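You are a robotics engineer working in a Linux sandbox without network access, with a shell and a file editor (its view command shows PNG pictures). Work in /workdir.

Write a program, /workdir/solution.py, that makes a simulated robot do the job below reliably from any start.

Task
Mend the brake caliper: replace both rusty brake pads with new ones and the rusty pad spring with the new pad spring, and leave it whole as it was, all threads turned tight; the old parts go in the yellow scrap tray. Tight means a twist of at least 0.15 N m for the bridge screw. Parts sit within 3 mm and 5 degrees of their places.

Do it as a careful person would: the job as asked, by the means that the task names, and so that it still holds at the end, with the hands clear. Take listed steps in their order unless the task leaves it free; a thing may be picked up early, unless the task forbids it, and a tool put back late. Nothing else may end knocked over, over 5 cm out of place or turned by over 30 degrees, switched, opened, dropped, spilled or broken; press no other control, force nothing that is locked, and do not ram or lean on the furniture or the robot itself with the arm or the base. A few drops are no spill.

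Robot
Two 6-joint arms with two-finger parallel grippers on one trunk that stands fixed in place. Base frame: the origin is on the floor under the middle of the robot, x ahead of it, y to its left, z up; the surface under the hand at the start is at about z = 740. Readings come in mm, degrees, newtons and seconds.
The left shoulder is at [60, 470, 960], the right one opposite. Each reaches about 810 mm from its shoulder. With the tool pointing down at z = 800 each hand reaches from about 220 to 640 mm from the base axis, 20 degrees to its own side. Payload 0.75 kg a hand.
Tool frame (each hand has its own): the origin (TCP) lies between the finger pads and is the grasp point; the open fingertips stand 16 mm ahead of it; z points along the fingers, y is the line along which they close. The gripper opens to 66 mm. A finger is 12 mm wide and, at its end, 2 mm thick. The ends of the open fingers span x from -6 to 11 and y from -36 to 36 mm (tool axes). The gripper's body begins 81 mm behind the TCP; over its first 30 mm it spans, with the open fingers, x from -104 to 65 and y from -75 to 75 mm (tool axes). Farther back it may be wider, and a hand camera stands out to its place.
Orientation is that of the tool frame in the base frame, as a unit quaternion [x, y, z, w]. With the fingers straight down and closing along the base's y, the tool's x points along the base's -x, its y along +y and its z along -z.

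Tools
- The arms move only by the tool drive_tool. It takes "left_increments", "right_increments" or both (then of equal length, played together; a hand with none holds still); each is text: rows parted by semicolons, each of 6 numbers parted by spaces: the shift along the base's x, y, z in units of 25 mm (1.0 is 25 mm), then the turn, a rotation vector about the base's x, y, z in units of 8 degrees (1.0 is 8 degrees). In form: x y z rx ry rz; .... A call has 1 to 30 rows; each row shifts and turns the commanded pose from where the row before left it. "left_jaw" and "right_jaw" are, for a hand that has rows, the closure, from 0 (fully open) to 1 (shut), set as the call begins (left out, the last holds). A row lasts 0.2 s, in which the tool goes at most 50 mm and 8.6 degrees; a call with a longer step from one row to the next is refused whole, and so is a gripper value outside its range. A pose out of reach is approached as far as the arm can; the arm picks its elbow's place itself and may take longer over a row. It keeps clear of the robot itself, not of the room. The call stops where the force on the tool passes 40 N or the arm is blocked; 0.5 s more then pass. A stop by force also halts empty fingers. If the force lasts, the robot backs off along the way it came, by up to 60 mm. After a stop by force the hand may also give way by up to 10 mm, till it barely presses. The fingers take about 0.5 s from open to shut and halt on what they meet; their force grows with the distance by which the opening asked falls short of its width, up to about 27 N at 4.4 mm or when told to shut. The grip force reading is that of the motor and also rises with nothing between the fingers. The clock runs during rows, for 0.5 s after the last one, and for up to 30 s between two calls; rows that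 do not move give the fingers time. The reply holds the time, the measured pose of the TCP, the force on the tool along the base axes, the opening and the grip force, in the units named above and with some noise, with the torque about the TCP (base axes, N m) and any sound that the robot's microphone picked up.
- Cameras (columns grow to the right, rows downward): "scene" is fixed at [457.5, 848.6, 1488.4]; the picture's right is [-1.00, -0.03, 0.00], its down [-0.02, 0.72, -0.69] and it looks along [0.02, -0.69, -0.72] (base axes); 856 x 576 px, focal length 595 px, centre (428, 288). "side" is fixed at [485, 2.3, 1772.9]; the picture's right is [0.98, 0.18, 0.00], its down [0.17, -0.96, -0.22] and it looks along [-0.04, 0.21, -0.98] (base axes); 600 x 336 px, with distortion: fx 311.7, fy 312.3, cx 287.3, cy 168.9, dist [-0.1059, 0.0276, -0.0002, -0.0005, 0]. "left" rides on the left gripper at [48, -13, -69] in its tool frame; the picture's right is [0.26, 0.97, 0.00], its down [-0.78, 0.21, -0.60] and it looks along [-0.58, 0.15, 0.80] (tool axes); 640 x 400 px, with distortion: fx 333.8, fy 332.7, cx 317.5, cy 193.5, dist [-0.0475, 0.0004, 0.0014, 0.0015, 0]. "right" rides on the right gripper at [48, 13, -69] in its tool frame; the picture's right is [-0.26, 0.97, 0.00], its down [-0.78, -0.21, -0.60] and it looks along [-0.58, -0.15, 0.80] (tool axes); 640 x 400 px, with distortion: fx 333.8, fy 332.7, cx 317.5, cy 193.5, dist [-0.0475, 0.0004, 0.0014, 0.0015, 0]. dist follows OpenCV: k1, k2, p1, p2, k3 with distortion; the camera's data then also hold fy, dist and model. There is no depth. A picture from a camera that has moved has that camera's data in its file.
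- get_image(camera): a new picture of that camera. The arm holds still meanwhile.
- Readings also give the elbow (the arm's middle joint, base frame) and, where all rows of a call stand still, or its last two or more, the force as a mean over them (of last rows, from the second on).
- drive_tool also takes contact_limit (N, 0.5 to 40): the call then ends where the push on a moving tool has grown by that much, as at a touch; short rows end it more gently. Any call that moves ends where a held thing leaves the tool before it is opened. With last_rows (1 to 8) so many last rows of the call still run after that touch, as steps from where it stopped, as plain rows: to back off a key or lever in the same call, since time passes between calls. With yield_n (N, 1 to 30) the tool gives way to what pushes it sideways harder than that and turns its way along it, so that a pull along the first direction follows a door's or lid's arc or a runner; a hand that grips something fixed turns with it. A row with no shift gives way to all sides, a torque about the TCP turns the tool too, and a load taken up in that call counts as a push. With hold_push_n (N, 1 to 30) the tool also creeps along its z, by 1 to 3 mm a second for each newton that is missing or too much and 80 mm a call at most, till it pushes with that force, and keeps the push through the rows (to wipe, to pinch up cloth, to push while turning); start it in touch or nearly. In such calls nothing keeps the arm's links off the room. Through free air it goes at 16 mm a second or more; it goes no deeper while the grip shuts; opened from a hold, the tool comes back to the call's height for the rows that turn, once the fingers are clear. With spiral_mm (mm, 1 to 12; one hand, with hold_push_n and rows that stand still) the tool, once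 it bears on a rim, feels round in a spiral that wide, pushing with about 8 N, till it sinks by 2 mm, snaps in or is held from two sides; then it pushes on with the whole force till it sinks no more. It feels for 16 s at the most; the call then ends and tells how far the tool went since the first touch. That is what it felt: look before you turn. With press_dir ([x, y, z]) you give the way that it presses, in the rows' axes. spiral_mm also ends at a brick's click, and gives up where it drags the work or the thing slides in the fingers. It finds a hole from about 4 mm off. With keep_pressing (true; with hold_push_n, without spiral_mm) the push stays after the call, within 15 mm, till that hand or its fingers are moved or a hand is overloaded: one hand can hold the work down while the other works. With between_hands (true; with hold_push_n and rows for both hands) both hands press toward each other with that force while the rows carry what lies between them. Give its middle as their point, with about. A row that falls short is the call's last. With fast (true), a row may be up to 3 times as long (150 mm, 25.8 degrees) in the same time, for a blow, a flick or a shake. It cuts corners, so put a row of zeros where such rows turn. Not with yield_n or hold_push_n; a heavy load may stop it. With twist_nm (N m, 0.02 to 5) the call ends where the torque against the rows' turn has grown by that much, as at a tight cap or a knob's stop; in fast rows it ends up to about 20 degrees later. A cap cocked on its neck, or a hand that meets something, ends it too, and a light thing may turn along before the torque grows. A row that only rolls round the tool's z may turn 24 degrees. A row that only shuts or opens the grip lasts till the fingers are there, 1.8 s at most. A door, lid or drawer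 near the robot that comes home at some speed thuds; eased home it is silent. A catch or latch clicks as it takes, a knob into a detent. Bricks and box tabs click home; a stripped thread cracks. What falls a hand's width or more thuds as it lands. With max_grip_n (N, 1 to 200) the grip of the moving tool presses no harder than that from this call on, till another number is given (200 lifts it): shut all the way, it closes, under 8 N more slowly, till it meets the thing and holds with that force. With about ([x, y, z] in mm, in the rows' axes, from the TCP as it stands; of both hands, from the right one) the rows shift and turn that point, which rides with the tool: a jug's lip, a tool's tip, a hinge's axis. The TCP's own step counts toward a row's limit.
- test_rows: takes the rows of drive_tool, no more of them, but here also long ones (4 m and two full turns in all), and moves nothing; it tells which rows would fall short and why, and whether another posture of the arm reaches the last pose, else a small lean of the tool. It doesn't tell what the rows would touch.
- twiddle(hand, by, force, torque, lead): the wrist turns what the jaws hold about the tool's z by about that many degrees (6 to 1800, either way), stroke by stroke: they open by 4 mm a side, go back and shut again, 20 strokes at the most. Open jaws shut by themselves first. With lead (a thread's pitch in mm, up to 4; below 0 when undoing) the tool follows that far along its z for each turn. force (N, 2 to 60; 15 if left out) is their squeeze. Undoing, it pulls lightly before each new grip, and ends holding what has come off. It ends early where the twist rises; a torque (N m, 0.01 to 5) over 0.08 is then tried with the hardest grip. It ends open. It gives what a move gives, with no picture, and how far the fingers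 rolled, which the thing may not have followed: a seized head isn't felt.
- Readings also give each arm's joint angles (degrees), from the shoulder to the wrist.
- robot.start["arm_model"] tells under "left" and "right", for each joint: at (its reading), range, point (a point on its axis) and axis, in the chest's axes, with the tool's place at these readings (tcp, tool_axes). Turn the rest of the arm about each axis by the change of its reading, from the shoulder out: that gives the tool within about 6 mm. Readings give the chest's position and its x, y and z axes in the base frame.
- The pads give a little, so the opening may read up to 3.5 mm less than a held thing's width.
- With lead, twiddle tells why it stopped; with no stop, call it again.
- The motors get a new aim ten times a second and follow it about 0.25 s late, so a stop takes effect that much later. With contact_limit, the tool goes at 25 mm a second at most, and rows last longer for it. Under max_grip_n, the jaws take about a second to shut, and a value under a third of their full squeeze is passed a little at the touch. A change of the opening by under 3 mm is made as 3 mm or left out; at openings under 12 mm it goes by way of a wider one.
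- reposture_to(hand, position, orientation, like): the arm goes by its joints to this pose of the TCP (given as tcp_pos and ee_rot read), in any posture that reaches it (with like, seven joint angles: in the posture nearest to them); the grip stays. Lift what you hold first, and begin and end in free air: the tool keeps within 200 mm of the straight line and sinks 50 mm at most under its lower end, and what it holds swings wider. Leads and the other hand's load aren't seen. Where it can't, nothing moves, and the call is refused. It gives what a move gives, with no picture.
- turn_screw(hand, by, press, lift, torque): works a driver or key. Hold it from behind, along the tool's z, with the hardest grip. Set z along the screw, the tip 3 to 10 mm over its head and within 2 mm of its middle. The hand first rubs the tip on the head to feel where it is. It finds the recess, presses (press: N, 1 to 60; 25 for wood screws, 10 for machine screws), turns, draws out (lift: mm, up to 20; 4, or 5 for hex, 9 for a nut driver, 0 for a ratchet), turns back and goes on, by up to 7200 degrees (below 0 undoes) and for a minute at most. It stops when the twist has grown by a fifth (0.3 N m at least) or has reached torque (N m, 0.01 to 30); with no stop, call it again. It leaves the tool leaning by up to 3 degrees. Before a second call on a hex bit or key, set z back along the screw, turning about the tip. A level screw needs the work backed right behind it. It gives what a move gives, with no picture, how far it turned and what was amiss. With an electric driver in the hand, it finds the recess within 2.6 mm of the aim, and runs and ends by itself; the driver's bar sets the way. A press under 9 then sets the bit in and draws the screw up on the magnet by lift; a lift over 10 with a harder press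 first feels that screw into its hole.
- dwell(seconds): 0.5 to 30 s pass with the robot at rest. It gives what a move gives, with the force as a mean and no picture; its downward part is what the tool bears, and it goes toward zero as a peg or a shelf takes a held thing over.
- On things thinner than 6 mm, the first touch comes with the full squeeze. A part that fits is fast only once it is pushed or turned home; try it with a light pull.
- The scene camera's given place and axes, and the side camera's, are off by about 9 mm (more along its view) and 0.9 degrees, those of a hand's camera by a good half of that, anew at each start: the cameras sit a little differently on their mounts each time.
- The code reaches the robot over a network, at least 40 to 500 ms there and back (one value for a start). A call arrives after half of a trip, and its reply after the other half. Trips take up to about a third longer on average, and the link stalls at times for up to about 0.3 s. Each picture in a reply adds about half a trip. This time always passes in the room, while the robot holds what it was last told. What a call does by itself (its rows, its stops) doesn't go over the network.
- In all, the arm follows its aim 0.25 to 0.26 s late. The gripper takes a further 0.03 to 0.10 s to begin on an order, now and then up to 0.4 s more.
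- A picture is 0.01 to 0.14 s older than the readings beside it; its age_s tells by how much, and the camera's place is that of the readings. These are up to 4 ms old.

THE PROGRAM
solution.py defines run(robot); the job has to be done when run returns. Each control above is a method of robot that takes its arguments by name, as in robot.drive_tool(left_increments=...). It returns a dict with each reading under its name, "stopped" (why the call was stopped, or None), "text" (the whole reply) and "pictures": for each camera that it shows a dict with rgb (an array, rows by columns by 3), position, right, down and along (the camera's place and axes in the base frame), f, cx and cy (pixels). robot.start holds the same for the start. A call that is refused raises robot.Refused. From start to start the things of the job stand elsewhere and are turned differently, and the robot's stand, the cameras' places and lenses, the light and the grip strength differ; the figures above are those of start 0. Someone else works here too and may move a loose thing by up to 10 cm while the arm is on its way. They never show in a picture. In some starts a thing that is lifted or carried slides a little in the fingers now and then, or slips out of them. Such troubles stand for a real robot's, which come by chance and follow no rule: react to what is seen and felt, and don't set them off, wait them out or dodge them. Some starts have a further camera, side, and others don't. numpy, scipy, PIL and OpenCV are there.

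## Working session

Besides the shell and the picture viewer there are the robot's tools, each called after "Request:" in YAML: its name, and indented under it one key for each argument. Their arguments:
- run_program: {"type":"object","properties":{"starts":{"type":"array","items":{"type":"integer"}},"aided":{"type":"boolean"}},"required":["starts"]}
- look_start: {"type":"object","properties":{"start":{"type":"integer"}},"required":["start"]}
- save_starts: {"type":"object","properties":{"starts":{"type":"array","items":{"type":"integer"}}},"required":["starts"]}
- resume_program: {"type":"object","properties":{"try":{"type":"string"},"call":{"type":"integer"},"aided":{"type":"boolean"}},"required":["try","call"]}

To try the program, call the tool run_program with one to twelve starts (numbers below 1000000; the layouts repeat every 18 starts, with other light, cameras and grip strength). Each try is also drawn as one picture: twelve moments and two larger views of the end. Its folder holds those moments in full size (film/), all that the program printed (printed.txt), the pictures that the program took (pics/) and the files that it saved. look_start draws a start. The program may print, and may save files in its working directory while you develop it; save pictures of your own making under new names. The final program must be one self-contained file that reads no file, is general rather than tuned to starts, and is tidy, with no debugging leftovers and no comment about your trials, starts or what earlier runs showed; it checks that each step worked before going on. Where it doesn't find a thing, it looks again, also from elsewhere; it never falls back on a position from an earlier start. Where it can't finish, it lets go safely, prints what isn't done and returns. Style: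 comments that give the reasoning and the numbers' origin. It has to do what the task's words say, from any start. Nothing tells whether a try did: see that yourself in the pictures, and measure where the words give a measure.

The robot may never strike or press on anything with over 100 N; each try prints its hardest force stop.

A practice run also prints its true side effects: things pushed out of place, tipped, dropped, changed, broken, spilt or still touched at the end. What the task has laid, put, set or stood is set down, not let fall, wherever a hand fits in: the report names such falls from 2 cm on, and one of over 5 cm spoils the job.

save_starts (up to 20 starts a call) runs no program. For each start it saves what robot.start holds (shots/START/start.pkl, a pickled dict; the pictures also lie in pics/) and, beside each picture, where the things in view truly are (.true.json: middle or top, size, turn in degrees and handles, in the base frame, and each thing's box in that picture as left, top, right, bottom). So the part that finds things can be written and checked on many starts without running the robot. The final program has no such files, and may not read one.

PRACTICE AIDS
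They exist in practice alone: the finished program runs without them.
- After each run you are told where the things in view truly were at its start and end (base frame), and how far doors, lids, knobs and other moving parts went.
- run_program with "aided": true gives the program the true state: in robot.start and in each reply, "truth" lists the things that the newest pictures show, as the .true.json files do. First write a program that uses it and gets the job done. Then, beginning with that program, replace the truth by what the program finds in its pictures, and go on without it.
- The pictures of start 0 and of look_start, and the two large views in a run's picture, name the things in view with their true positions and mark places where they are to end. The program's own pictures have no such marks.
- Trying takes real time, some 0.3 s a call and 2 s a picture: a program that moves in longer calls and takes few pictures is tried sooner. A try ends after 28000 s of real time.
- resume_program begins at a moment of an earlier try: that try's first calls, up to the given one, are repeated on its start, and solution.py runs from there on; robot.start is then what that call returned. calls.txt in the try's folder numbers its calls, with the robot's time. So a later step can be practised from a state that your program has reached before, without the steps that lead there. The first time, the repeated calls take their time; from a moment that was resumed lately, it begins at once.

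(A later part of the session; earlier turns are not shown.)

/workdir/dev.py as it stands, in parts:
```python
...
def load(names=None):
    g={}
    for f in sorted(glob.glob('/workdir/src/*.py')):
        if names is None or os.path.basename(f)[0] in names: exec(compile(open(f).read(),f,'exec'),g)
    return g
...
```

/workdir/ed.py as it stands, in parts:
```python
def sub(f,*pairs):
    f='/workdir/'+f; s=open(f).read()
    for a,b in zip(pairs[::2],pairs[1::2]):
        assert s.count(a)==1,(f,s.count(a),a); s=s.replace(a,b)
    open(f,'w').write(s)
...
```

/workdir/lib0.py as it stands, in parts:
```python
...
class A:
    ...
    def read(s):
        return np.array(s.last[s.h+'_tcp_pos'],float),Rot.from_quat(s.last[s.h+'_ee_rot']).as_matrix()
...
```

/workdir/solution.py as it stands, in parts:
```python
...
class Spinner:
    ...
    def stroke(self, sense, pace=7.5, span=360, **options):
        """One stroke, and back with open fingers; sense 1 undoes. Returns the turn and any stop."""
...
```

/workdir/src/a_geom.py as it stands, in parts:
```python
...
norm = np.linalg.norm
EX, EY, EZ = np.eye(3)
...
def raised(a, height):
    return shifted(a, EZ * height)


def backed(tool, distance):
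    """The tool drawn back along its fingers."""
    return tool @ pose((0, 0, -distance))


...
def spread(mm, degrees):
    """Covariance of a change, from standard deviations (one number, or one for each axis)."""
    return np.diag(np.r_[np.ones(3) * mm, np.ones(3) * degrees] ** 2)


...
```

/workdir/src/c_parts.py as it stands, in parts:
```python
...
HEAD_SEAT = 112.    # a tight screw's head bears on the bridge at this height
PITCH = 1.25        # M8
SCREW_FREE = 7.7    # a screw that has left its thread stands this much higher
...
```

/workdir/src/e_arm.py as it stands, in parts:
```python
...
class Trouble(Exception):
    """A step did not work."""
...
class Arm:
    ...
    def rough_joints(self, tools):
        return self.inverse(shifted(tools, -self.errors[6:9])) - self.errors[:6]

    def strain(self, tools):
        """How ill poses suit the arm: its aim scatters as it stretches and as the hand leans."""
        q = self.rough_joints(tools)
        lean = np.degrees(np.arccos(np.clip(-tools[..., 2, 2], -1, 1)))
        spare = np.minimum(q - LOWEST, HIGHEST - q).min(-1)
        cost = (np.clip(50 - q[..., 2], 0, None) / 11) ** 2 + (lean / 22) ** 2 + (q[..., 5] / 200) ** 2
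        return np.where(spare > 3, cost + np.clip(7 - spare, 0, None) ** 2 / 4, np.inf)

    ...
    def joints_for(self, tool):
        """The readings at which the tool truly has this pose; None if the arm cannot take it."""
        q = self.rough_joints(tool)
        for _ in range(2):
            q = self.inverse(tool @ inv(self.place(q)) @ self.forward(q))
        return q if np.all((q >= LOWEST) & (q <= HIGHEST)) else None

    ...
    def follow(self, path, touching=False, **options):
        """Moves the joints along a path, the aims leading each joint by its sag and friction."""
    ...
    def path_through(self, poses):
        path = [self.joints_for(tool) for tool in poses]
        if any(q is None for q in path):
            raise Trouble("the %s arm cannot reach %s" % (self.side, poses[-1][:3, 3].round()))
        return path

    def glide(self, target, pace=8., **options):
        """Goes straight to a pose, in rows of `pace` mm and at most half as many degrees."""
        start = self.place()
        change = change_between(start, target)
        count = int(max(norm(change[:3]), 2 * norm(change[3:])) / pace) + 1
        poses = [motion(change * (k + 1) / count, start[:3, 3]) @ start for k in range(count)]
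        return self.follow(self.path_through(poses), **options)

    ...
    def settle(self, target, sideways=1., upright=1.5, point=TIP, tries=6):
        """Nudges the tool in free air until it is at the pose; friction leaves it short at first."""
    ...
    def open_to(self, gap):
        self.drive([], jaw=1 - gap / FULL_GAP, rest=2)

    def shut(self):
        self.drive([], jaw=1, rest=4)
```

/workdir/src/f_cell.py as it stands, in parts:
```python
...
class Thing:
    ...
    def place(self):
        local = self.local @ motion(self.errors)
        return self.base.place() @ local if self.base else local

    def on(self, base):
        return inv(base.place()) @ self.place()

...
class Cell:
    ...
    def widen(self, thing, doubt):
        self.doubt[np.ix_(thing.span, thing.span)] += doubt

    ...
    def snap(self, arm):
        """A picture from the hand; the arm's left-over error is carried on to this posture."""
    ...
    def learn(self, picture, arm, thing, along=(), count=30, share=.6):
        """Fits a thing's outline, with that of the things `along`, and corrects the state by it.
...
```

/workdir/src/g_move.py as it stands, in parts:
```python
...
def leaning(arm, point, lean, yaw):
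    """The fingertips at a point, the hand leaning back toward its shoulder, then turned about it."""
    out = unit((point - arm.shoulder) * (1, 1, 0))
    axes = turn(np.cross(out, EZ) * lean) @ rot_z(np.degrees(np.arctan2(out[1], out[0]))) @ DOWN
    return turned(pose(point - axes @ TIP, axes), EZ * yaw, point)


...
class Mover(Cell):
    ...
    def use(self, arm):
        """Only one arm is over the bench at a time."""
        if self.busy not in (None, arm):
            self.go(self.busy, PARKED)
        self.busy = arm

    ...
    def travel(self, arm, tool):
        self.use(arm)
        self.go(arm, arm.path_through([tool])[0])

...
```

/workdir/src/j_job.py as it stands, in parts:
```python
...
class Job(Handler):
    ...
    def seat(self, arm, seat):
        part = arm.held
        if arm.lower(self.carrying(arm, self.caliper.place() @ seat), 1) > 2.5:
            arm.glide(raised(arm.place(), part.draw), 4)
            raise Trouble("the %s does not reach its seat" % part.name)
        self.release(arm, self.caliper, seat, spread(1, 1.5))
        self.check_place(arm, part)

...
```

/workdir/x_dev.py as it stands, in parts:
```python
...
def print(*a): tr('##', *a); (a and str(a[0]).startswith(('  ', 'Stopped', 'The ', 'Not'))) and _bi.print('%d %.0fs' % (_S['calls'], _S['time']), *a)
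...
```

```bash
cd /workdir && grep -n "##" runs/021_start5/trace.txt | sed -n '12,17p'; awk '/tighten the first/{f=1} f&&/settle|stroke|screw (ok|NO)/' runs/021_start5/trace.txt | head -40 | sed 's/  */ /g; s/\[ /[/g' | cut -c1-110
```

```text
410: 680  1446 ## drop the first screw into its hole
424: 707  1499 ## drop the second screw into its hole
438: 729  1550 ## tighten the first screw
619:1059  2184 ##   the first screw does not get tight; trying again
768:1272  2593 ##   the first screw does not get tight; trying again
901:1450  2999 ##   the first screw does not get tight; trying again
 741 1579 settle False 3 [1.8 -1.8 7.8 -1. -0.6 0.1]
 749 1588 settle False 6 [2.2 -2.4 4.3 -1.3 -0.5 -0.3]
 753 1600 stroke 100 None gap 11.5 mz -0.09 lag -0.8 rise 7.2
 757 1604 settle True 4 [0.7 -1. 0.8 0. -0.2 0.2]
 761 1616 stroke 100 None gap 10.6 mz -0.11 lag -0.4 rise 6.9
 767 1622 settle False 6 [1.4 -3. 4. -1.1 -0.9 -0.1]
 771 1634 stroke 100 None gap 12.1 mz -0.10 lag -0.7 rise 6.5
 772 1634 learn#184 p131 l first screw ok 42/0.97 d 0.2/0.1 at [-0.1 55.8 109.9] yaw -0 tilt 0 ERR [-0.1 -0.2 
 778 1640 settle False 6 [2.5 -2.6 5.7 -1.1 -0.9 0.6]
 782 1652 stroke 100 None gap 12.2 mz 0.09 lag -0.7 rise 6.0
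 788 1658 settle False 6 [-0.5 -1.2 5.1 -0.5 -0.1 0.3]
 792 1669 stroke 100 None gap 11.9 mz -0.06 lag -0.4 rise 5.7
 798 1675 settle False 6 [3.2 -1.4 8.2 -0.7 -0.5 -0. ]
 802 1685 stroke 100 None gap 11.9 mz -0.14 lag -0.6 rise 5.3
 803 1685 learn#186 p132 l first screw ok 41/0.98 d 0.2/0.1 at [-0.1 55.8 108.8] yaw -0 tilt 0 ERR [-0.1 -0.2 
 809 1691 settle False 6 [0.4 -0.5 0.2 -0.6 -0.5 -0.1]
 813 1702 stroke 100 None gap 12.2 mz -0.13 lag -0.4 rise 5.0
 819 1708 settle False 6 [-0.1 -2.1 1.7 -0.8 -0.6 -0.1]
 823 1720 stroke 100 None gap 10.6 mz -0.15 lag -0.4 rise 4.6
 827 1724 settle True 4 [0.9 0.7 -0.7 0.2 -0. -0.1]
 831 1734 stroke 100 None gap 10.6 mz -0.16 lag -0.4 rise 4.3
 832 1734 learn#188 p133 l first screw ok 40/0.87 d 0.1/0.1 at [-0.2 55.8 107.6] yaw -0 tilt 0 ERR [-0.2 -0.2 
 838 1740 settle False 6 [1.4 -0.2 1.8 -0.4 -0.7 0.1]
 842 1752 stroke 100 None gap 12.1 mz -0.10 lag -0.4 rise 3.7
 848 1758 settle False 6 [1.1 -2.1 4. -0.5 -0.6 -0. ]
 852 1770 stroke 100 None gap 10.6 mz -0.11 lag -0.5 rise 3.4
 856 1774 settle True 4 [0. -0.3 0.5 -0.5 -0.1 -0.3]
 860 1786 stroke 100 None gap 10.6 mz -0.10 lag -0.1 rise 3.0
 861 1786 learn#190 p134 l first screw ok 39/0.83 d 0.1/0.1 at [-0.2 55.8 106.5] yaw 0 tilt 0 ERR [-0.2 -0.2 -
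 867 1792 settle False 6 [-0.3 0.2 -3.8 -0.5 0. -0.1]
 871 1797 learn#192 p135 l first screw ok 39/0.89 d 0.1/0.0 at [-0.2 55.8 106.7] yaw 0 tilt 0 ERR [-0.2 -0.2 -
 873 1800 settle True 1 [-0.6 0.5 1.4 -0.5 -0.6 -0.3]
 875 1802 stroke 0 False rise 3.2
 880 1807 settle True 5 [-0.4 -1. -1. 0.1 0. 0.5]
 884 1817 stroke 100 None gap 10.4 mz -0.10 lag 0.1 rise 2.8
 887 1820 settle True 3 [0.7 -0.3 0.1 0.2 0.4 -0.4]
 891 1824 learn#194 p136 l first screw ok 37/0.84 d 0.1/0.1 at [-0.3 55.8 106.3] yaw 0 tilt 0 ERR [-0.3 -0.2 0
 892 1826 settle True 0 [0.4 0.1 -0.6 0.3 0.2 -0.1]
 894 1829 stroke 0 False rise 2.8
 895 1829 learn#196 p137 l first screw ok 45/0.90 d 0.1/0.1 at [-0.3 55.8 106.2] yaw 0 tilt 1 ERR [-0.3 -0.2 0
```

```bash
cd /workdir && cat > drv.py <<'E'
import sys,pickle,numpy as np
np.set_printoptions(precision=2,suppress=True,linewidth=200)
d=pickle.load(open('runs/%s/fits.pkl'%sys.argv[1],'rb'))['drv'];a,b=int(sys.argv[2]),int(sys.argv[3])
for e in d:
    if a<=e['call']<=b:
        print(e['call'],'n%d'%len(e['aims']),'q',e['q'][:5],'lead',(e['aim']-e['q'])[:5],'sag',e['sag'][1:3],'g%.0f'%e['gap'],'T'*int(e['touching']),e['stop'] or '')
E
python3 drv.py 021_start5 788 802
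```

```text
Traceback (most recent call last):
  File "/workdir/drv.py", line 3, in <module>
    d=pickle.load(open('runs/%s/fits.pkl'%sys.argv[1],'rb'))['drv'];a,b=int(sys.argv[2]),int(sys.argv[3])
      ~~~~~~~~~~~~~~~~~~~~~~~~~~~~~~~~~~~~~~~~~~~~~~~~~~~~~~^^^^^^^
KeyError: 'drv'
```

```bash
cd /workdir && ls runs | tail -8; python3 drv.py 024_start5 160 200 2>&1 | cut -c1-150 | head -42
```

```text
020_start4
021_start0
021_start4
021_start5
021_start9
022_start5
023_start5
024_start5
161 n0 q [42.84 42.71 72.94 -6.17 43.41] lead [-0.1  -1.68 -1.    0.88  0.42] sag [-0.91 -1.17] g11 T 
162 n11 q [38.75 43.66 71.08  9.5  46.37] lead [-0.04 -0.13 -1.59  0.35  0.65] sag [-0.91 -1.17] g11 T 
163 n0 q [38.75 43.63 71.17  9.51 46.11] lead [-0.04 -0.09 -1.68  0.34  0.91] sag [-0.91 -1.17] g24 T 
165 n0 q [38.76 43.7  71.02  9.49 46.4 ] lead [-0.05 -0.16 -1.53  0.36  0.62] sag [-0.91 -1.17] g11 T 
166 n11 q [35.64 47.59 64.03 18.5  56.95] lead [-0.03 -0.24 -1.37  0.1   0.45] sag [-0.91 -1.17] g12 T 
167 n0 q [35.64 47.56 64.08 18.5  56.93] lead [-0.02 -0.21 -1.42  0.1   0.47] sag [-0.91 -1.17] g24 T 
169 n0 q [35.63 47.58 64.05 18.5  56.94] lead [-0.02 -0.23 -1.39  0.1   0.46] sag [-0.91 -1.17] g12 T 
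170 n11 q [33.97 53.79 52.64 20.79 71.25] lead [ 0.06 -0.06 -1.66  0.    0.56] sag [-0.91 -1.17] g11 T 
171 n0 q [33.98 53.87 52.51 20.74 71.42] lead [ 0.04 -0.13 -1.53  0.05  0.39] sag [-0.91 -1.17] g24 T 
173 n0 q [33.98 53.87 52.51 20.74 71.42] lead [ 0.04 -0.13 -1.53  0.05  0.39] sag [-0.91 -1.17] g11 T 
174 n11 q [34.1  62.33 36.52 19.1  87.33] lead [ 0.24  0.32 -2.36 -0.03  1.08] sag [-0.91 -1.17] g12 T 
175 n0 q [34.1  62.32 36.73 19.09 87.16] lead [ 0.24  0.34 -2.58 -0.02  1.25] sag [-0.91 -1.17] g24 T 
177 n0 q [34.1  62.36 36.65 19.09 87.2 ] lead [ 0.24  0.29 -2.5  -0.02  1.21] sag [-0.91 -1.17] g12 T 
178 n0 q [34.1  62.31 36.82 19.09 87.08] lead [ 0.24  0.34 -2.67 -0.02  1.33] sag [-0.91 -1.17] g20 T 
179 n7 q [32.91 61.96 32.79 19.08 91.81] lead [ 0.06 -0.87 -2.66 -0.18  1.18] sag [-0.91 -1.17] g20  
180 n0 q [32.9  61.9  32.61 18.94 91.84] lead [ 0.07 -0.8  -2.48 -0.05  1.15] sag [-0.91 -1.17] g24  
181 n27 q [41.65 58.23 28.26 -2.11 94.76] lead [ 0.35 -1.87 -1.63 -0.27  0.34] sag [-0.91 -1.35] g24  
183 n14 q [42.23 57.53 36.43 -2.61 86.82] lead [ 0.23 -1.27 -1.92  0.15  0.99] sag [-0.91 -1.35] g24  
185 n4 q [42.25 58.21 39.35 -2.63 83.11] lead [-0.11  0.41 -1.91  0.49  1.03] sag [-0.91 -1.35] g24  
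186 n5 q [41.96 59.3  40.36 -2.04 81.78] lead [ 0.01  0.33 -1.53  0.23  0.48] sag [-0.63 -1.35] g24  
187 n19 q [41.87 41.38 73.12 -1.87 44.67] lead [ 0.28 -1.84 -0.62 -0.28  0.1 ] sag [-0.63 -1.35] g24  
188 n1 q [41.86 41.05 73.44 -1.98 44.48] lead [ 0.35 -1.91 -0.63 -0.59  0.09] sag [-0.8  -1.17] g24  
189 n4 q [41.92 42.75 72.76 -2.9  43.2 ] lead [ 0.35 -0.13 -1.57  0.03  0.31] sag [-0.87 -1.17] g24  
190 n5 q [36.74 45.74 67.44 15.51 51.81] lead [-0.   -0.19 -1.48  0.3   0.71] sag [-0.87 -1.17] g24  
191 n1 q [36.75 45.75 67.68 15.68 51.84] lead [ 0.39 -1.88 -0.73  0.03  0.22] sag [-0.87 -1.17] g24  
192 n1 q [36.77 45.69 67.33 15.59 52.21] lead [ 0.39 -1.89 -1.53 -0.04  0.6 ] sag [-0.87 -1.17] g24  
194 n29 q [ 47.02  45.67  67.39 -20.31  52.32] lead [ 0.49 -0.12 -1.43 -0.09  0.31] sag [-0.87 -1.17] g12 T 
195 n0 q [ 47.06  45.66  67.45 -20.6   52.19] lead [ 0.45 -0.11 -1.49  0.2   0.44] sag [-0.87 -1.17] g24 T 
197 n10 q [36.7  45.65 67.65 15.81 51.85] lead [ 0.07 -0.1  -1.69  0.24  0.77] sag [-0.87 -1.17] g24  
198 n1 q [36.73 45.76 67.31 15.81 52.16] lead [ 0.19 -0.81 -1.45  0.04  0.56] sag [-0.87 -1.17] g24  
200 n29 q [ 47.11  45.53  67.72 -20.61  52.02] lead [ 0.35  0.02 -1.76  0.2   0.66] sag [-0.87 -1.17] g12 T 
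```

```bash
cd /workdir && cat > sag.py <<'E'
import sys,pickle,numpy as np,glob
np.set_printoptions(precision=2,suppress=True,linewidth=200)
F=np.array([.15,.8,.42,.15,.2,.15])
def rows(run):
    d=pickle.load(open('runs/%s/fits.pkl'%run,'rb'))['drv'];out=[]
    for e in d:
        if len(e['aims'])<3 or e['touching'] or e['stop'] or e['held']: continue
        st=e['aims'][-1]-e['aims'][-3];s=np.sign(st);ok=(abs(st)>.3)&(abs(e['q']-e['q0'])>1)
        lead=e['aim']-e['q'];out.append(np.r_[e['call'],e['side']=='left',e['q'],np.where(ok,lead-s*F,np.nan)])
    return np.array(out)
if __name__=='__main__':
  for run in sys.argv[1:]:
    r=rows(run);print(run,len(r))
    for side in (0,1):
      for lo,hi in ((15,30),(30,38),(38,48),(48,60),(60,80),(80,110),(110,170)):
        m=r[(r[:,4]>=lo)&(r[:,4]<hi)&(r[:,1]==side)]
        if len(m):
            import warnings;warnings.simplefilter('ignore')
            print(' ','rl'[side],lo,len(m),np.nanmedian(m[:,8:],0),'sd',np.nanstd(m[:,9:11],0))
E
python3 sag.py 022_start5 023_start5 024_start5; grep -c REPLY runs/02[234]_start5/trace.txt; grep REPLY runs/021_start5/trace.txt | cut -c1-90 | head
```

```text
022_start5 91
  r 15 1 [ 0.08 -1.   -1.23   nan  0.66  0.11] sd [0. 0.]
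  r 30 2 [  nan   nan -0.75   nan  0.08 -0.13] sd [ nan 0.31]
  r 38 33 [  nan -1.03 -0.69   nan  0.16  0.01] sd [0.   0.22]
  r 60 54 [ 0.14 -0.86 -0.85 -0.04  0.28  0.17] sd [0.3  0.67]
  r 110 1 [ 1.23  0.15 -0.59  0.35  0.05  0.86] sd [0. 0.]
023_start5 12
  r 15 1 [ 0.03 -0.94 -1.09   nan  0.3   0.19] sd [0. 0.]
  r 30 1 [  nan   nan -0.78   nan  0.07 -0.11] sd [nan  0.]
  r 38 6 [-0.12   nan -0.88   nan  0.26  0.04] sd [ nan 0.39]
  r 60 3 [-0.15 -1.06 -0.75  0.12  0.16 -0.36] sd [0.07 0.01]
  r 110 1 [-0.19  0.47 -1.02  0.02   nan  0.1 ] sd [0. 0.]
024_start5 115
  r 15 4 [ 0.2  -1.06 -1.06 -0.11  0.4   0.06] sd [0.03 0.12]
  r 30 9 [ 0.26  0.69 -3.84 -0.11  1.19  0.04] sd [0.   1.36]
  r 38 10 [  nan -0.47 -1.76   nan  0.81  0.04] sd [0.   1.48]
  r 60 91 [ 0.15 -0.59 -1.48 -0.02  0.64  0.17] sd [0.53 0.73]
  r 110 1 [-0.88 -0.03 -0.84 -0.16  0.75 -1.16] sd [0. 0.]
runs/022_start5/trace.txt:8
runs/023_start5/trace.txt:0
runs/024_start5/trace.txt:10
  83   230 REPLY drive_tool stopped in row 14 (left hand): the held thing left the tool; t
1021  2106 REPLY drive_tool stopped in row 16 (left hand): the force on the tool passed it
1107  2271 REPLY drive_tool stopped in row 5 (left hand): the held thing left the tool; th
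1131  2320 REPLY drive_tool stopped in row 6 (left hand): the torque grew by the amount as
1178  2432 REPLY drive_tool stopped in row 6 (left hand): the torque grew by the amount as
1330  2721 REPLY drive_tool stopped in row 19 (left hand): the force on the tool passed it
1406  2898 REPLY drive_tool stopped in row 15 (left hand): the held thing left the tool; t
1736  3588 REPLY drive_tool stopped in row 14 (left hand): the held thing left the tool; t
2059  4140 REPLY drive_tool stopped in row 15 (left hand): the held thing left the tool; t
2126  4264 REPLY drive_tool stopped in row 18 (left hand): the force on the tool passed it
```

```bash
cd /workdir && python3 - <<'E'
from sag import *
for run in ('024_start5','022_start5'):
    r=rows(run);r=r[~np.isnan(r[:,10])&(r[:,4]<110)]
    ev=[(int(l.split()[0]),'TQ' if 'torque grew' in l else 'EJ' if 'left the' in l else 'F' if 'force on' in l else 'x') for l in open('runs/%s/trace.txt'%run) if 'REPLY' in l]
    # elbow sag excess scaled to a radial offset in mm
    it=[(int(x[0]),'%d:%.1f'%(x[0],-(x[10]+.6)*np.radians(1)*175*np.sin(np.radians(x[4])))) for x in r]+[(c,'<%s%d>'%(s,c)) for c,s in ev]
    print(run,*[s for _,s in sorted(it)])
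E
```

```text
024_start5 68:0.5 70:-0.3 72:-0.6 74:0.0 75:0.6 77:-0.8 78:-0.5 93:2.5 99:1.7 111:1.5 <TQ112> 116:-0.6 127:1.0 132:1.1 144:2.4 149:2.6 155:2.1 179:2.7 181:0.9 183:3.2 185:3.4 187:1.3 190:1.3 203:2.2 208:3.1 212:4.0 224:4.1 236:5.0 248:5.4 272:5.1 <TQ293> <EJ297> <EJ306> 338:0.7 342:0.6 344:-0.1 345:1.2 346:0.9 349:1.5 362:2.6 367:3.6 379:5.0 391:4.3 403:4.6 415:5.2 439:3.2 451:4.3 463:4.8 523:5.7 525:5.5 527:6.1 529:5.8 534:5.2 540:4.6 566:5.1 <TQ575> 579:-1.6 591:0.0 603:0.5 611:2.0 623:2.3 642:2.4 647:3.0 654:3.1 714:5.5 716:5.9 718:6.8 720:6.0 725:4.6 731:4.2 757:5.7 769:5.1 781:4.3 793:4.6 805:4.7 817:5.4 <EJ826> 830:1.5 <F831> <F833> 844:-1.3 856:-0.5 868:-1.0 870:-0.8 <EJ1005> 1009:0.4 <EJ1017> 1021:0.3
022_start5 68:0.9 70:0.8 72:0.2 76:-0.3 <TQ100> <TQ135> <TQ166> <TQ200> <EJ223> 226:-0.3 228:0.8 232:-0.7 236:-0.6 240:0.4 245:-0.2 250:0.7 256:-1.7 263:-0.8 271:-0.3 <TQ274> 277:-0.1 286:-0.2 299:-0.5 <TQ302> 305:1.2 308:-0.8 313:-1.3 322:0.1 329:0.9 <TQ337> 340:-0.1 348:-0.8 358:0.3 364:1.3 371:1.7 379:0.2 389:0.5 395:0.7 401:2.2 408:3.1 413:1.2 425:2.5 431:2.0 437:3.0 449:2.8 462:4.3 474:3.5 486:3.5 499:5.7 511:3.8 522:3.5 533:5.4
```

```bash
cd /workdir && for s in 0 9; do awk '/take off the bridge/{f=1} f&&/shut/{g=1} g{print; if(++n>5) exit}' runs/021_start$s/trace.txt | sed 's/  */ /g; s/\[ /[/g' | cut -c1-140; done; grep -h REFUSED runs/02*/trace.txt | head -3; grep -h "shut\|settle" runs/021_start[45]/trace.txt | grep -A1 "shut \(4\|5\|19\|20\|24\|25\)\." | grep settle | sed 's/  */ /g; s/\[ /[/g' | cut -c1-60 | head -20
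```

```text
 267 715 shut 25.2 force 27
 271 720 settle False 3 [0.7 -2.1 5. -0.7 -0.6 -0.3]
 272 720 learn#70 p54 l bridge ok 85/0.68 d 0.6/1.4 at [-0.1 2.6 129.7] yaw 0 tilt 1 ERR [-0.1 1.6 5.7] yaw -1 tilt 15
 272 720 set_down None [345. 150. 740.] 0
 273 722 REPLY drive_tool stopped in row 3 (left hand): the force on the tool passed its limit at 40 N (the readings are from after the stop
 274 723 ## the left arm was stopped on its way: stopped in row 3 (left hand): the force on the tool passed its limit at 40 N (the readings 
 407 793 shut 25.2 force 31
 408 796 REPLY drive_tool stopped in row 8 (right hand): the held thing left the tool; the commanded pose is now the measured one | stopped 
 409 796 ## the bridge slipped out of the fingers; trying again
 409 796 find bridge
 416 824 learn#73 p60 l bridge ok 44/0.79 d 2.0/0.1 at [43.8 170.1 8.6] yaw 93 tilt 0 ERR [43.8 170.1 -95.4] yaw -87 tilt 0
 416 824 found True [561.5 70.2 740. ] 93
 371 1015 settle True 1 [0.2 -0.4 0.4 -0.4 -0.4 -0. ]
 399 1083 settle True 1 [-0.4 0.7 -0.9 -0.2 -0.5 -0.2]
 430 1148 settle True 1 [-1. -0.5 0.7 -0.5 -0.5 -0.3]
 461 1212 settle True 1 [0.5 -0.4 -1.2 -0.3 -0.5 -0.3]
 491 1281 settle True 1 [0.6 0.2 -0.3 0.5 -0.9 0.3]
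 519 1345 settle True 1 [-1.1 -0.5 0.3 -0.6 -0.4 -0.7]
 563 1428 settle True 1 [0.6 -0.4 1.7 0.3 -0.7 0.1]
 589 1494 settle True 1 [-0.7 -1.3 -0.2 -0.3 -0. -0.4]
 626 1575 settle True 1 [1.2 0.9 2.6 0.4 -0.3 -0.1]
 653 1635 settle True 0 [1.9 0.3 1.4 -0.1 -0.3 -0.3]
 691 1712 settle True 0 [-1.8 0. -2.9 0.1 0.2 -0.8]
 373 866 settle True 1 [-0.9 0.5 -0.8 0.5 0. -0.2]
 403 924 settle True 1 [-0.9 0.2 -1. 0.5 -0.3 0.6]
 434 991 settle True 1 [0.9 -1.8 1.5 -0.7 -0.4 0.1]
 468 1054 settle True 1 [0.2 -1.4 1.3 -0.6 -0.2 0.6]
 499 1126 settle True 1 [-1.5 0.8 -1. 0.6 -0.6 0.3]
 527 1183 settle True 1 [-0.5 -0.7 -0.5 -0. 0. -0.2]
 556 1235 settle True 0 [0.4 1.8 3.3 0.1 -0.3 -0.1]
 597 1292 settle True 0 [0.7 -0.4 3. 0. -0.4 0. ]
 631 1355 settle True 0 [-0.3 -1.2 -0.9 -0.1 -0. -0.2]
```

```bash
cd /workdir && cat ed.py && cat > src/i_screw.py <<'E'


# ---------------------------------------------------------------------------------------------
# Turning the screws. At the caliper the arms cannot stand the long hex key upright, but the top
# of each head is six-sided, and fingertips on its flats give about 0.2 N m before they slip.
# ---------------------------------------------------------------------------------------------

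TIGHT = .15         # N m, from the task


class Spinner:
    """One hand at one screw, turning about the screw's axis stroke by stroke."""

    OPEN = 24.      # leaves 5 mm on each side of the head

    def __init__(self, job, screw):
        self.job, self.screw, self.flats = job, screw, None
        yaws, point = np.arange(-160, 161, 5), screw.place()[:3, 3] + EZ * 10
        choices = []
        for arm in job.arms:
            for lean in (0, 10, 15, 20, 25, 30, 35):
                tools = np.array([leaning(arm, point, lean, yaw) for yaw in yaws])
                bad = yaws[np.isinf(arm.strain(tools)) | (arm.rough_joints(tools)[:, 2] < 26)]
                low, high = max([-165, *bad[bad <= 0]]) + 5, min([165, *bad[bad >= 0]]) - 5
                if high - low >= 60:
                    choices.append((high - low - 3 * lean, arm, lean, low, high))
        if not choices:
            raise Trouble("no hand can turn the " + screw.name)
        _, self.arm, self.lean, self.low, self.high = max(choices, key=lambda choice: choice[0])
        self.middle = (self.low + self.high) / 2
        job.use(self.arm)
        self.arm.open_to(self.OPEN)
        for yaw, back in ((self.low / 4, 70), (self.high / 4, 35)):
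            self.yaw = yaw
            if self.arm.joints_for(backed(self.tool(yaw), back)) is not None:
                job.travel(self.arm, backed(self.tool(yaw), back))
                job.learn(job.snap(self.arm), self.arm, job.caliper, [job.bridge])

    def rise(self):
        """How far the head stands above its seat."""
        return self.screw.on(self.job.caliper)[2, 3] - HEAD_SEAT

    def tool(self, yaw, press=0):
        """A deep grip, just clear of the bridge, holds best; but the head's lowest 3 mm are round,
        so for a hard twist the fingertips stay above them (`flats` then says by how much more)."""
        if self.flats is None:
            height = max(1.5, 2.3 + .04 * self.lean - self.rise())
        else:
            height = 4.4 + .03 * self.lean + self.flats
        return leaning(self.arm, self.screw.place()[:3, 3] + EZ * (height - press), self.lean, yaw)

    def swing(self, yaw, pace=7.5, press=0, **options):
        """Returns whether the hand got there unstopped."""
        yaws = np.linspace(self.yaw, yaw, int(abs(yaw - self.yaw) / pace) + 2)[1:]
        path = self.arm.path_through([self.tool(each, press) for each in yaws])
        stopped = self.arm.follow(path, **options)
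        self.yaw = yaws[norm(path - self.arm.joints, axis=1).argmin()] if stopped else yaw
        return not stopped

    def come_down(self):
        self.arm.glide(backed(self.tool(self.yaw), 12), 6)
        self.arm.settle(backed(self.tool(self.yaw), 12), 1.5, 3, tries=3)
        self.arm.glide(self.tool(self.yaw), 3)

    def leave(self):
        self.arm.glide(backed(self.tool(self.yaw), 25), 5)

    def look(self):
        """Measures the head's height. Returns whether it stands upright about where believed."""
        picture = self.job.snap(self.arm)
        self.job.learn(picture, self.arm, self.job.caliper, [self.job.bridge])
        self.job.widen(self.screw, spread((.1, .1, .7), .1))
        return self.job.learn(picture, self.arm, self.screw, count=12, share=.6)

    def holding(self):
        """The head reads 10.5 across its flats and 12 across its corners."""
        return 9.5 < self.arm.gap < 13.5

    def grip(self, yaw):
        if self.swing(yaw):
            self.arm.settle(self.tool(yaw), 1.5, 1)
            self.arm.shut()
        return self.holding()

    def let_go(self, held):
        """After a grip that missed or slid off, the hand finds the head anew."""
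        self.arm.open_to(self.OPEN)
        if not held:
            self.leave()
            self.look()
            self.come_down()
        return held

    def turn(self, yaw, pace, press=0):
        return self.swing(yaw, pace, press, touching=True, rest=2) and self.holding()

    def hard_arc(self, attempt):
        """The ends of a slow stroke on the flats; its place and height change with each attempt."""
        self.flats = (0, -.6, .6)[attempt % 3]
        half = min(36, self.high - self.middle)
        middle = self.middle + np.clip((0, 20, -20, 40)[attempt % 4], -1, 1) * 0 + np.clip(
            (0, 20, -20, 40)[attempt % 4], self.low + half - self.middle, self.high - half - self.middle)
        return middle - half, middle + half

    def spin(self, sense):
        """Light strokes for about a turn, then a look at the head; sense 1 undoes."""
        self.flats, span = None, self.high - self.low
        first, last = (self.low, self.high)[::sense]
        for _ in range(int(np.ceil(300 / span))):
            # The thread takes only under a light push; aiming 4 mm too deep gives about 2 N.
            press = 4 * (sense < 0 and self.rise() > SCREW_FREE - 1.2)
            if self.let_go(self.grip(first) and self.turn(last, 7.5, press)):
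                rise = np.clip(self.rise() + sense * PITCH * span / 360, 0, SCREW_FREE)
                self.screw.local = raised(self.screw.local, rise - self.rise())
        self.swing(self.middle)
        self.look()

    def lifts_out(self):
        """A light pull: a screw that has left its thread comes up with the hand."""
        if not self.grip(self.middle):
            return self.let_go(False)
        low = self.arm.place()
        held = not self.arm.glide(raised(low, 10), 3, touching=True) and self.holding()
        rose = self.arm.place()[2, 3] - low[2, 3]
        self.arm.glide(low if held else self.arm.place(), 3, touching=True)
        return self.let_go(held) and rose > 5

    def undo(self):
        self.come_down()
        self.look()
        for attempt in range(20):
            if self.rise() < 1.2:
                first, last = self.hard_arc(attempt)
                self.let_go(self.grip(first) and self.turn(last, 2.5))
            self.spin(1)
            if self.rise() > SCREW_FREE - 1.2 and self.lifts_out():
                return self.leave()
        raise Trouble("the %s does not come out of its thread" % self.screw.name)

    def centre(self):
        """A screw that came down on its bush's rim leans; a pinch from two sides rights it."""
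        self.flats = 0
        self.arm.open_to(32)
        self.come_down()
        for _ in range(4):
            seen = 0
            for yaw in (self.middle - 45, self.middle + 45):
                self.grip(np.clip(yaw, self.low, self.high))
                self.arm.open_to(32)
                seen += self.look()
            if seen == 2 and self.rise() < SCREW_FREE + 1.3:
                return self.leave()
        raise Trouble("the %s does not drop into its hole" % self.screw.name)

    def twists(self, yaws):
        """Turns on in steps, and after each reads the twist about the screw off the wrist."""
        readings = []
        for yaw in yaws:
            if not self.swing(yaw, 3.1, touching=True, rest=2):
                break
            moment = self.arm.reply[self.arm.side + "_moment"]
            readings.append(-moment @ self.arm.place()[:3, 2].T / np.cos(np.radians(self.lean)))
        return readings

    def force_on(self, attempt):
        """Turns the head until the fingers ride over its corners. Returns the twist that took.

        A dry run with open fingers shows the wrist's own friction. Single readings scatter by
        0.03 N m, so four in a row are averaged."""
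        last, first = self.hard_arc(attempt)
        self.swing(first)
        idle = self.twists(np.linspace(first, last, 7)[1:])
        loaded = self.twists(np.linspace(first, last, 13)[1:]) if self.grip(first) else []
        if not self.let_go(self.holding() and len(idle) == 6 and len(loaded) == 12):
            return 0.
        return np.convolve(loaded, np.ones(4) / 4, "valid").max() - np.mean(idle)

    def tighten(self):
        """Returns whether the twist was confirmed; each hard stroke adds a little to it."""
        self.come_down()
        self.look()
        twists = []
        for attempt in range(24):
            if not twists or twists[-1] < TIGHT / 2:
                self.spin(-1)
            if self.rise() < 1:
                twists.append(self.force_on(attempt))
            confirmed = sum(twist > TIGHT + .01 for twist in twists) >= 3
            if confirmed or len(twists) == 10:
                self.leave()
                print("  the %s took up to %.2f N m" % (self.screw.name, max(twists)))
                return confirmed
        raise Trouble("the %s does not go down its thread" % self.screw.name)
E
python3 - <<'E'
exec(open('/workdir/ed.py').read())
sub('src/i_screw.py','''        middle = self.middle + np.clip((0, 20, -20, 40)[attempt % 4], -1, 1) * 0 + np.clip(
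            (0, 20, -20, 40)[attempt % 4], self.low + half - self.middle, self.high - half - self.middle)
''','''        middle = np.clip(self.middle + (0, 20, -20, 40)[attempt % 4], self.low + half, self.high - half)
''')
sub('src/i_screw.py','-moment @ self.arm.place()[:3, 2].T /','-self.arm.place()[:3, 2] @ moment /')
E
grep -n "moment" runs/023_start5/*.py x6.py 2>/dev/null | head -5; ls runs/023_start5; head -c 1500 runs/023_start5/printed.txt
```

```text
def sub(f,*pairs):
    f='/workdir/'+f; s=open(f).read()
    for a,b in zip(pairs[::2],pairs[1::2]):
        assert s.count(a)==1,(f,s.count(a),a); s=s.replace(a,b)
    open(f,'w').write(s)
def between(f,a,b,new):
    f='/workdir/'+f; s=open(f).read(); assert s.count(a)==1,(f,s.count(a),a); i=s.index(a); j=s.index(b,i) if b else len(s); open(f,'w').write(s[:i]+new+s[j:])
runs/023_start5/solution.py:1885:    held=bool(self.held), stop=r, k=k, M=self.reply[self.side + '_moment'], F=self.reply[self.side + '_wrist_force'], gap=self.gap)))
runs/023_start5/solution.py:1894:_wrap(Spinner, 'swing', None, lambda r, self, yaw, *a, **k: k.get('touching') and _S.update(sw='gap %.1f mz %.2f lag %.1f' % (self.arm.gap, -self.arm.reply[self.arm.side + '_moment'][2], (self.arm.aim - self.arm.joints)[5])))
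runs/023_start5/solution.py:1941:            sp.swing(yaw, 2.5, touching=True); M = np.mean([job.robot.dwell(seconds=.5)[a.side + '_moment'] for _ in range(5)], axis=0)
x6.py:21:            m = [np.array(a.reply['left_moment']) @ a.tool()[:3, 2]]
x6.py:23:                a.drive([], rest=1); m.append(np.array(a.reply['left_moment']) @ a.tool()[:3, 2])
calls.txt
ck01.pkl
film
film.png
fits.pkl
pics
printed.txt
solution.py
start.pkl
trace.txt
lean 0 gap 10.6 from -20.0

lean 22 gap 10.8 from -80.0
-10:-31.0 m0.02/-0.04 lag0.0 g10.6 | -18:-23.0 m0.04/-0.03 lag-0.6 g10.6 | -26:-15.0 m0.11/0.04 lag0.4 g10.6 | -29:-12.0 m0.17/0.11 lag0.2 g10.6 | -32:-10.0 m0.12/0.01 lag0.1 g10.6 | -35:-7.0 m0.13/0.02 lag0.7 g10.6 | -38:-5.0 m0.13/0.01 lag0.1 g10.6 | -41:-3.0 m0.14/0.05 lag0.8 g10.8 | -44:0.0 m0.20/0.11 lag0.8 g10.8 | -47:2.0 m0.18/0.08 lag1.1 g10.8 | -50:4.0 m0.24/0.16 lag1.0 g10.8 | -53:6.0 m0.22/0.12 lag1.1 g11.0 | -56:7.0 m0.23/0.14 lag1.1 g11.2 | -59:7.0 m0.26/0.15 lag0.8 g11.3 | -62:8.0 m0.22/0.12 lag1.0 g11.5 | -65:8.0 m0.25/0.14 lag0.6 g11.5 | -68:9.0 m0.25/0.13 lag0.6 g11.9 | -71:9.0 m0.24/0.13 lag0.5 g11.9 | -74:9.0 m0.26/0.15 lag0.5 g12.1 | -77:9.0 m0.22/0.12 lag0.3 g12.2 | -80:9.0 m0.22/0.11 lag0.3 g12.2 | -83:9.0 m0.18/0.08 lag0.2 g12.2
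250 416s The caliper is mended.
calls 254 pics 26 sim 432s real 218s cpu 8s
```

```bash
cd /workdir && sed -n '1938,1945p' runs/023_start5/solution.py | cut -c1-260
```

```text
        sp.screw.local = raised(sp.screw.local, -sp.rise()); sp.swing(-20); sp.grip(); sp.swing(40, 2.5, touching=True); out = []
        y = _yaw(sp); _bi.print('lean', lean, 'gap', a.gap, 'from', y)
        for yaw in [40 + y + 30, 40 + y + 22, *np.arange(40 + y + 14, 40 + y - 44, -3)] if y < -32 else []:
            sp.swing(yaw, 2.5, touching=True); M = np.mean([job.robot.dwell(seconds=.5)[a.side + '_moment'] for _ in range(5)], axis=0)
            out.append('%.0f:%s m%.2f/%.2f lag%.1f g%.1f' % (yaw, _yaw(sp), M[2], -M @ a.place()[:3, 2], (a.aim - a.joints)[5], a.gap))
        _bi.print(' | '.join(out)); a.open_to(24)
Job.steps = lambda self: (_S.update(k=1), [('exp', lambda: _exp(self))])[1]
WHICH, LEANS = 1, (0, 22)
```

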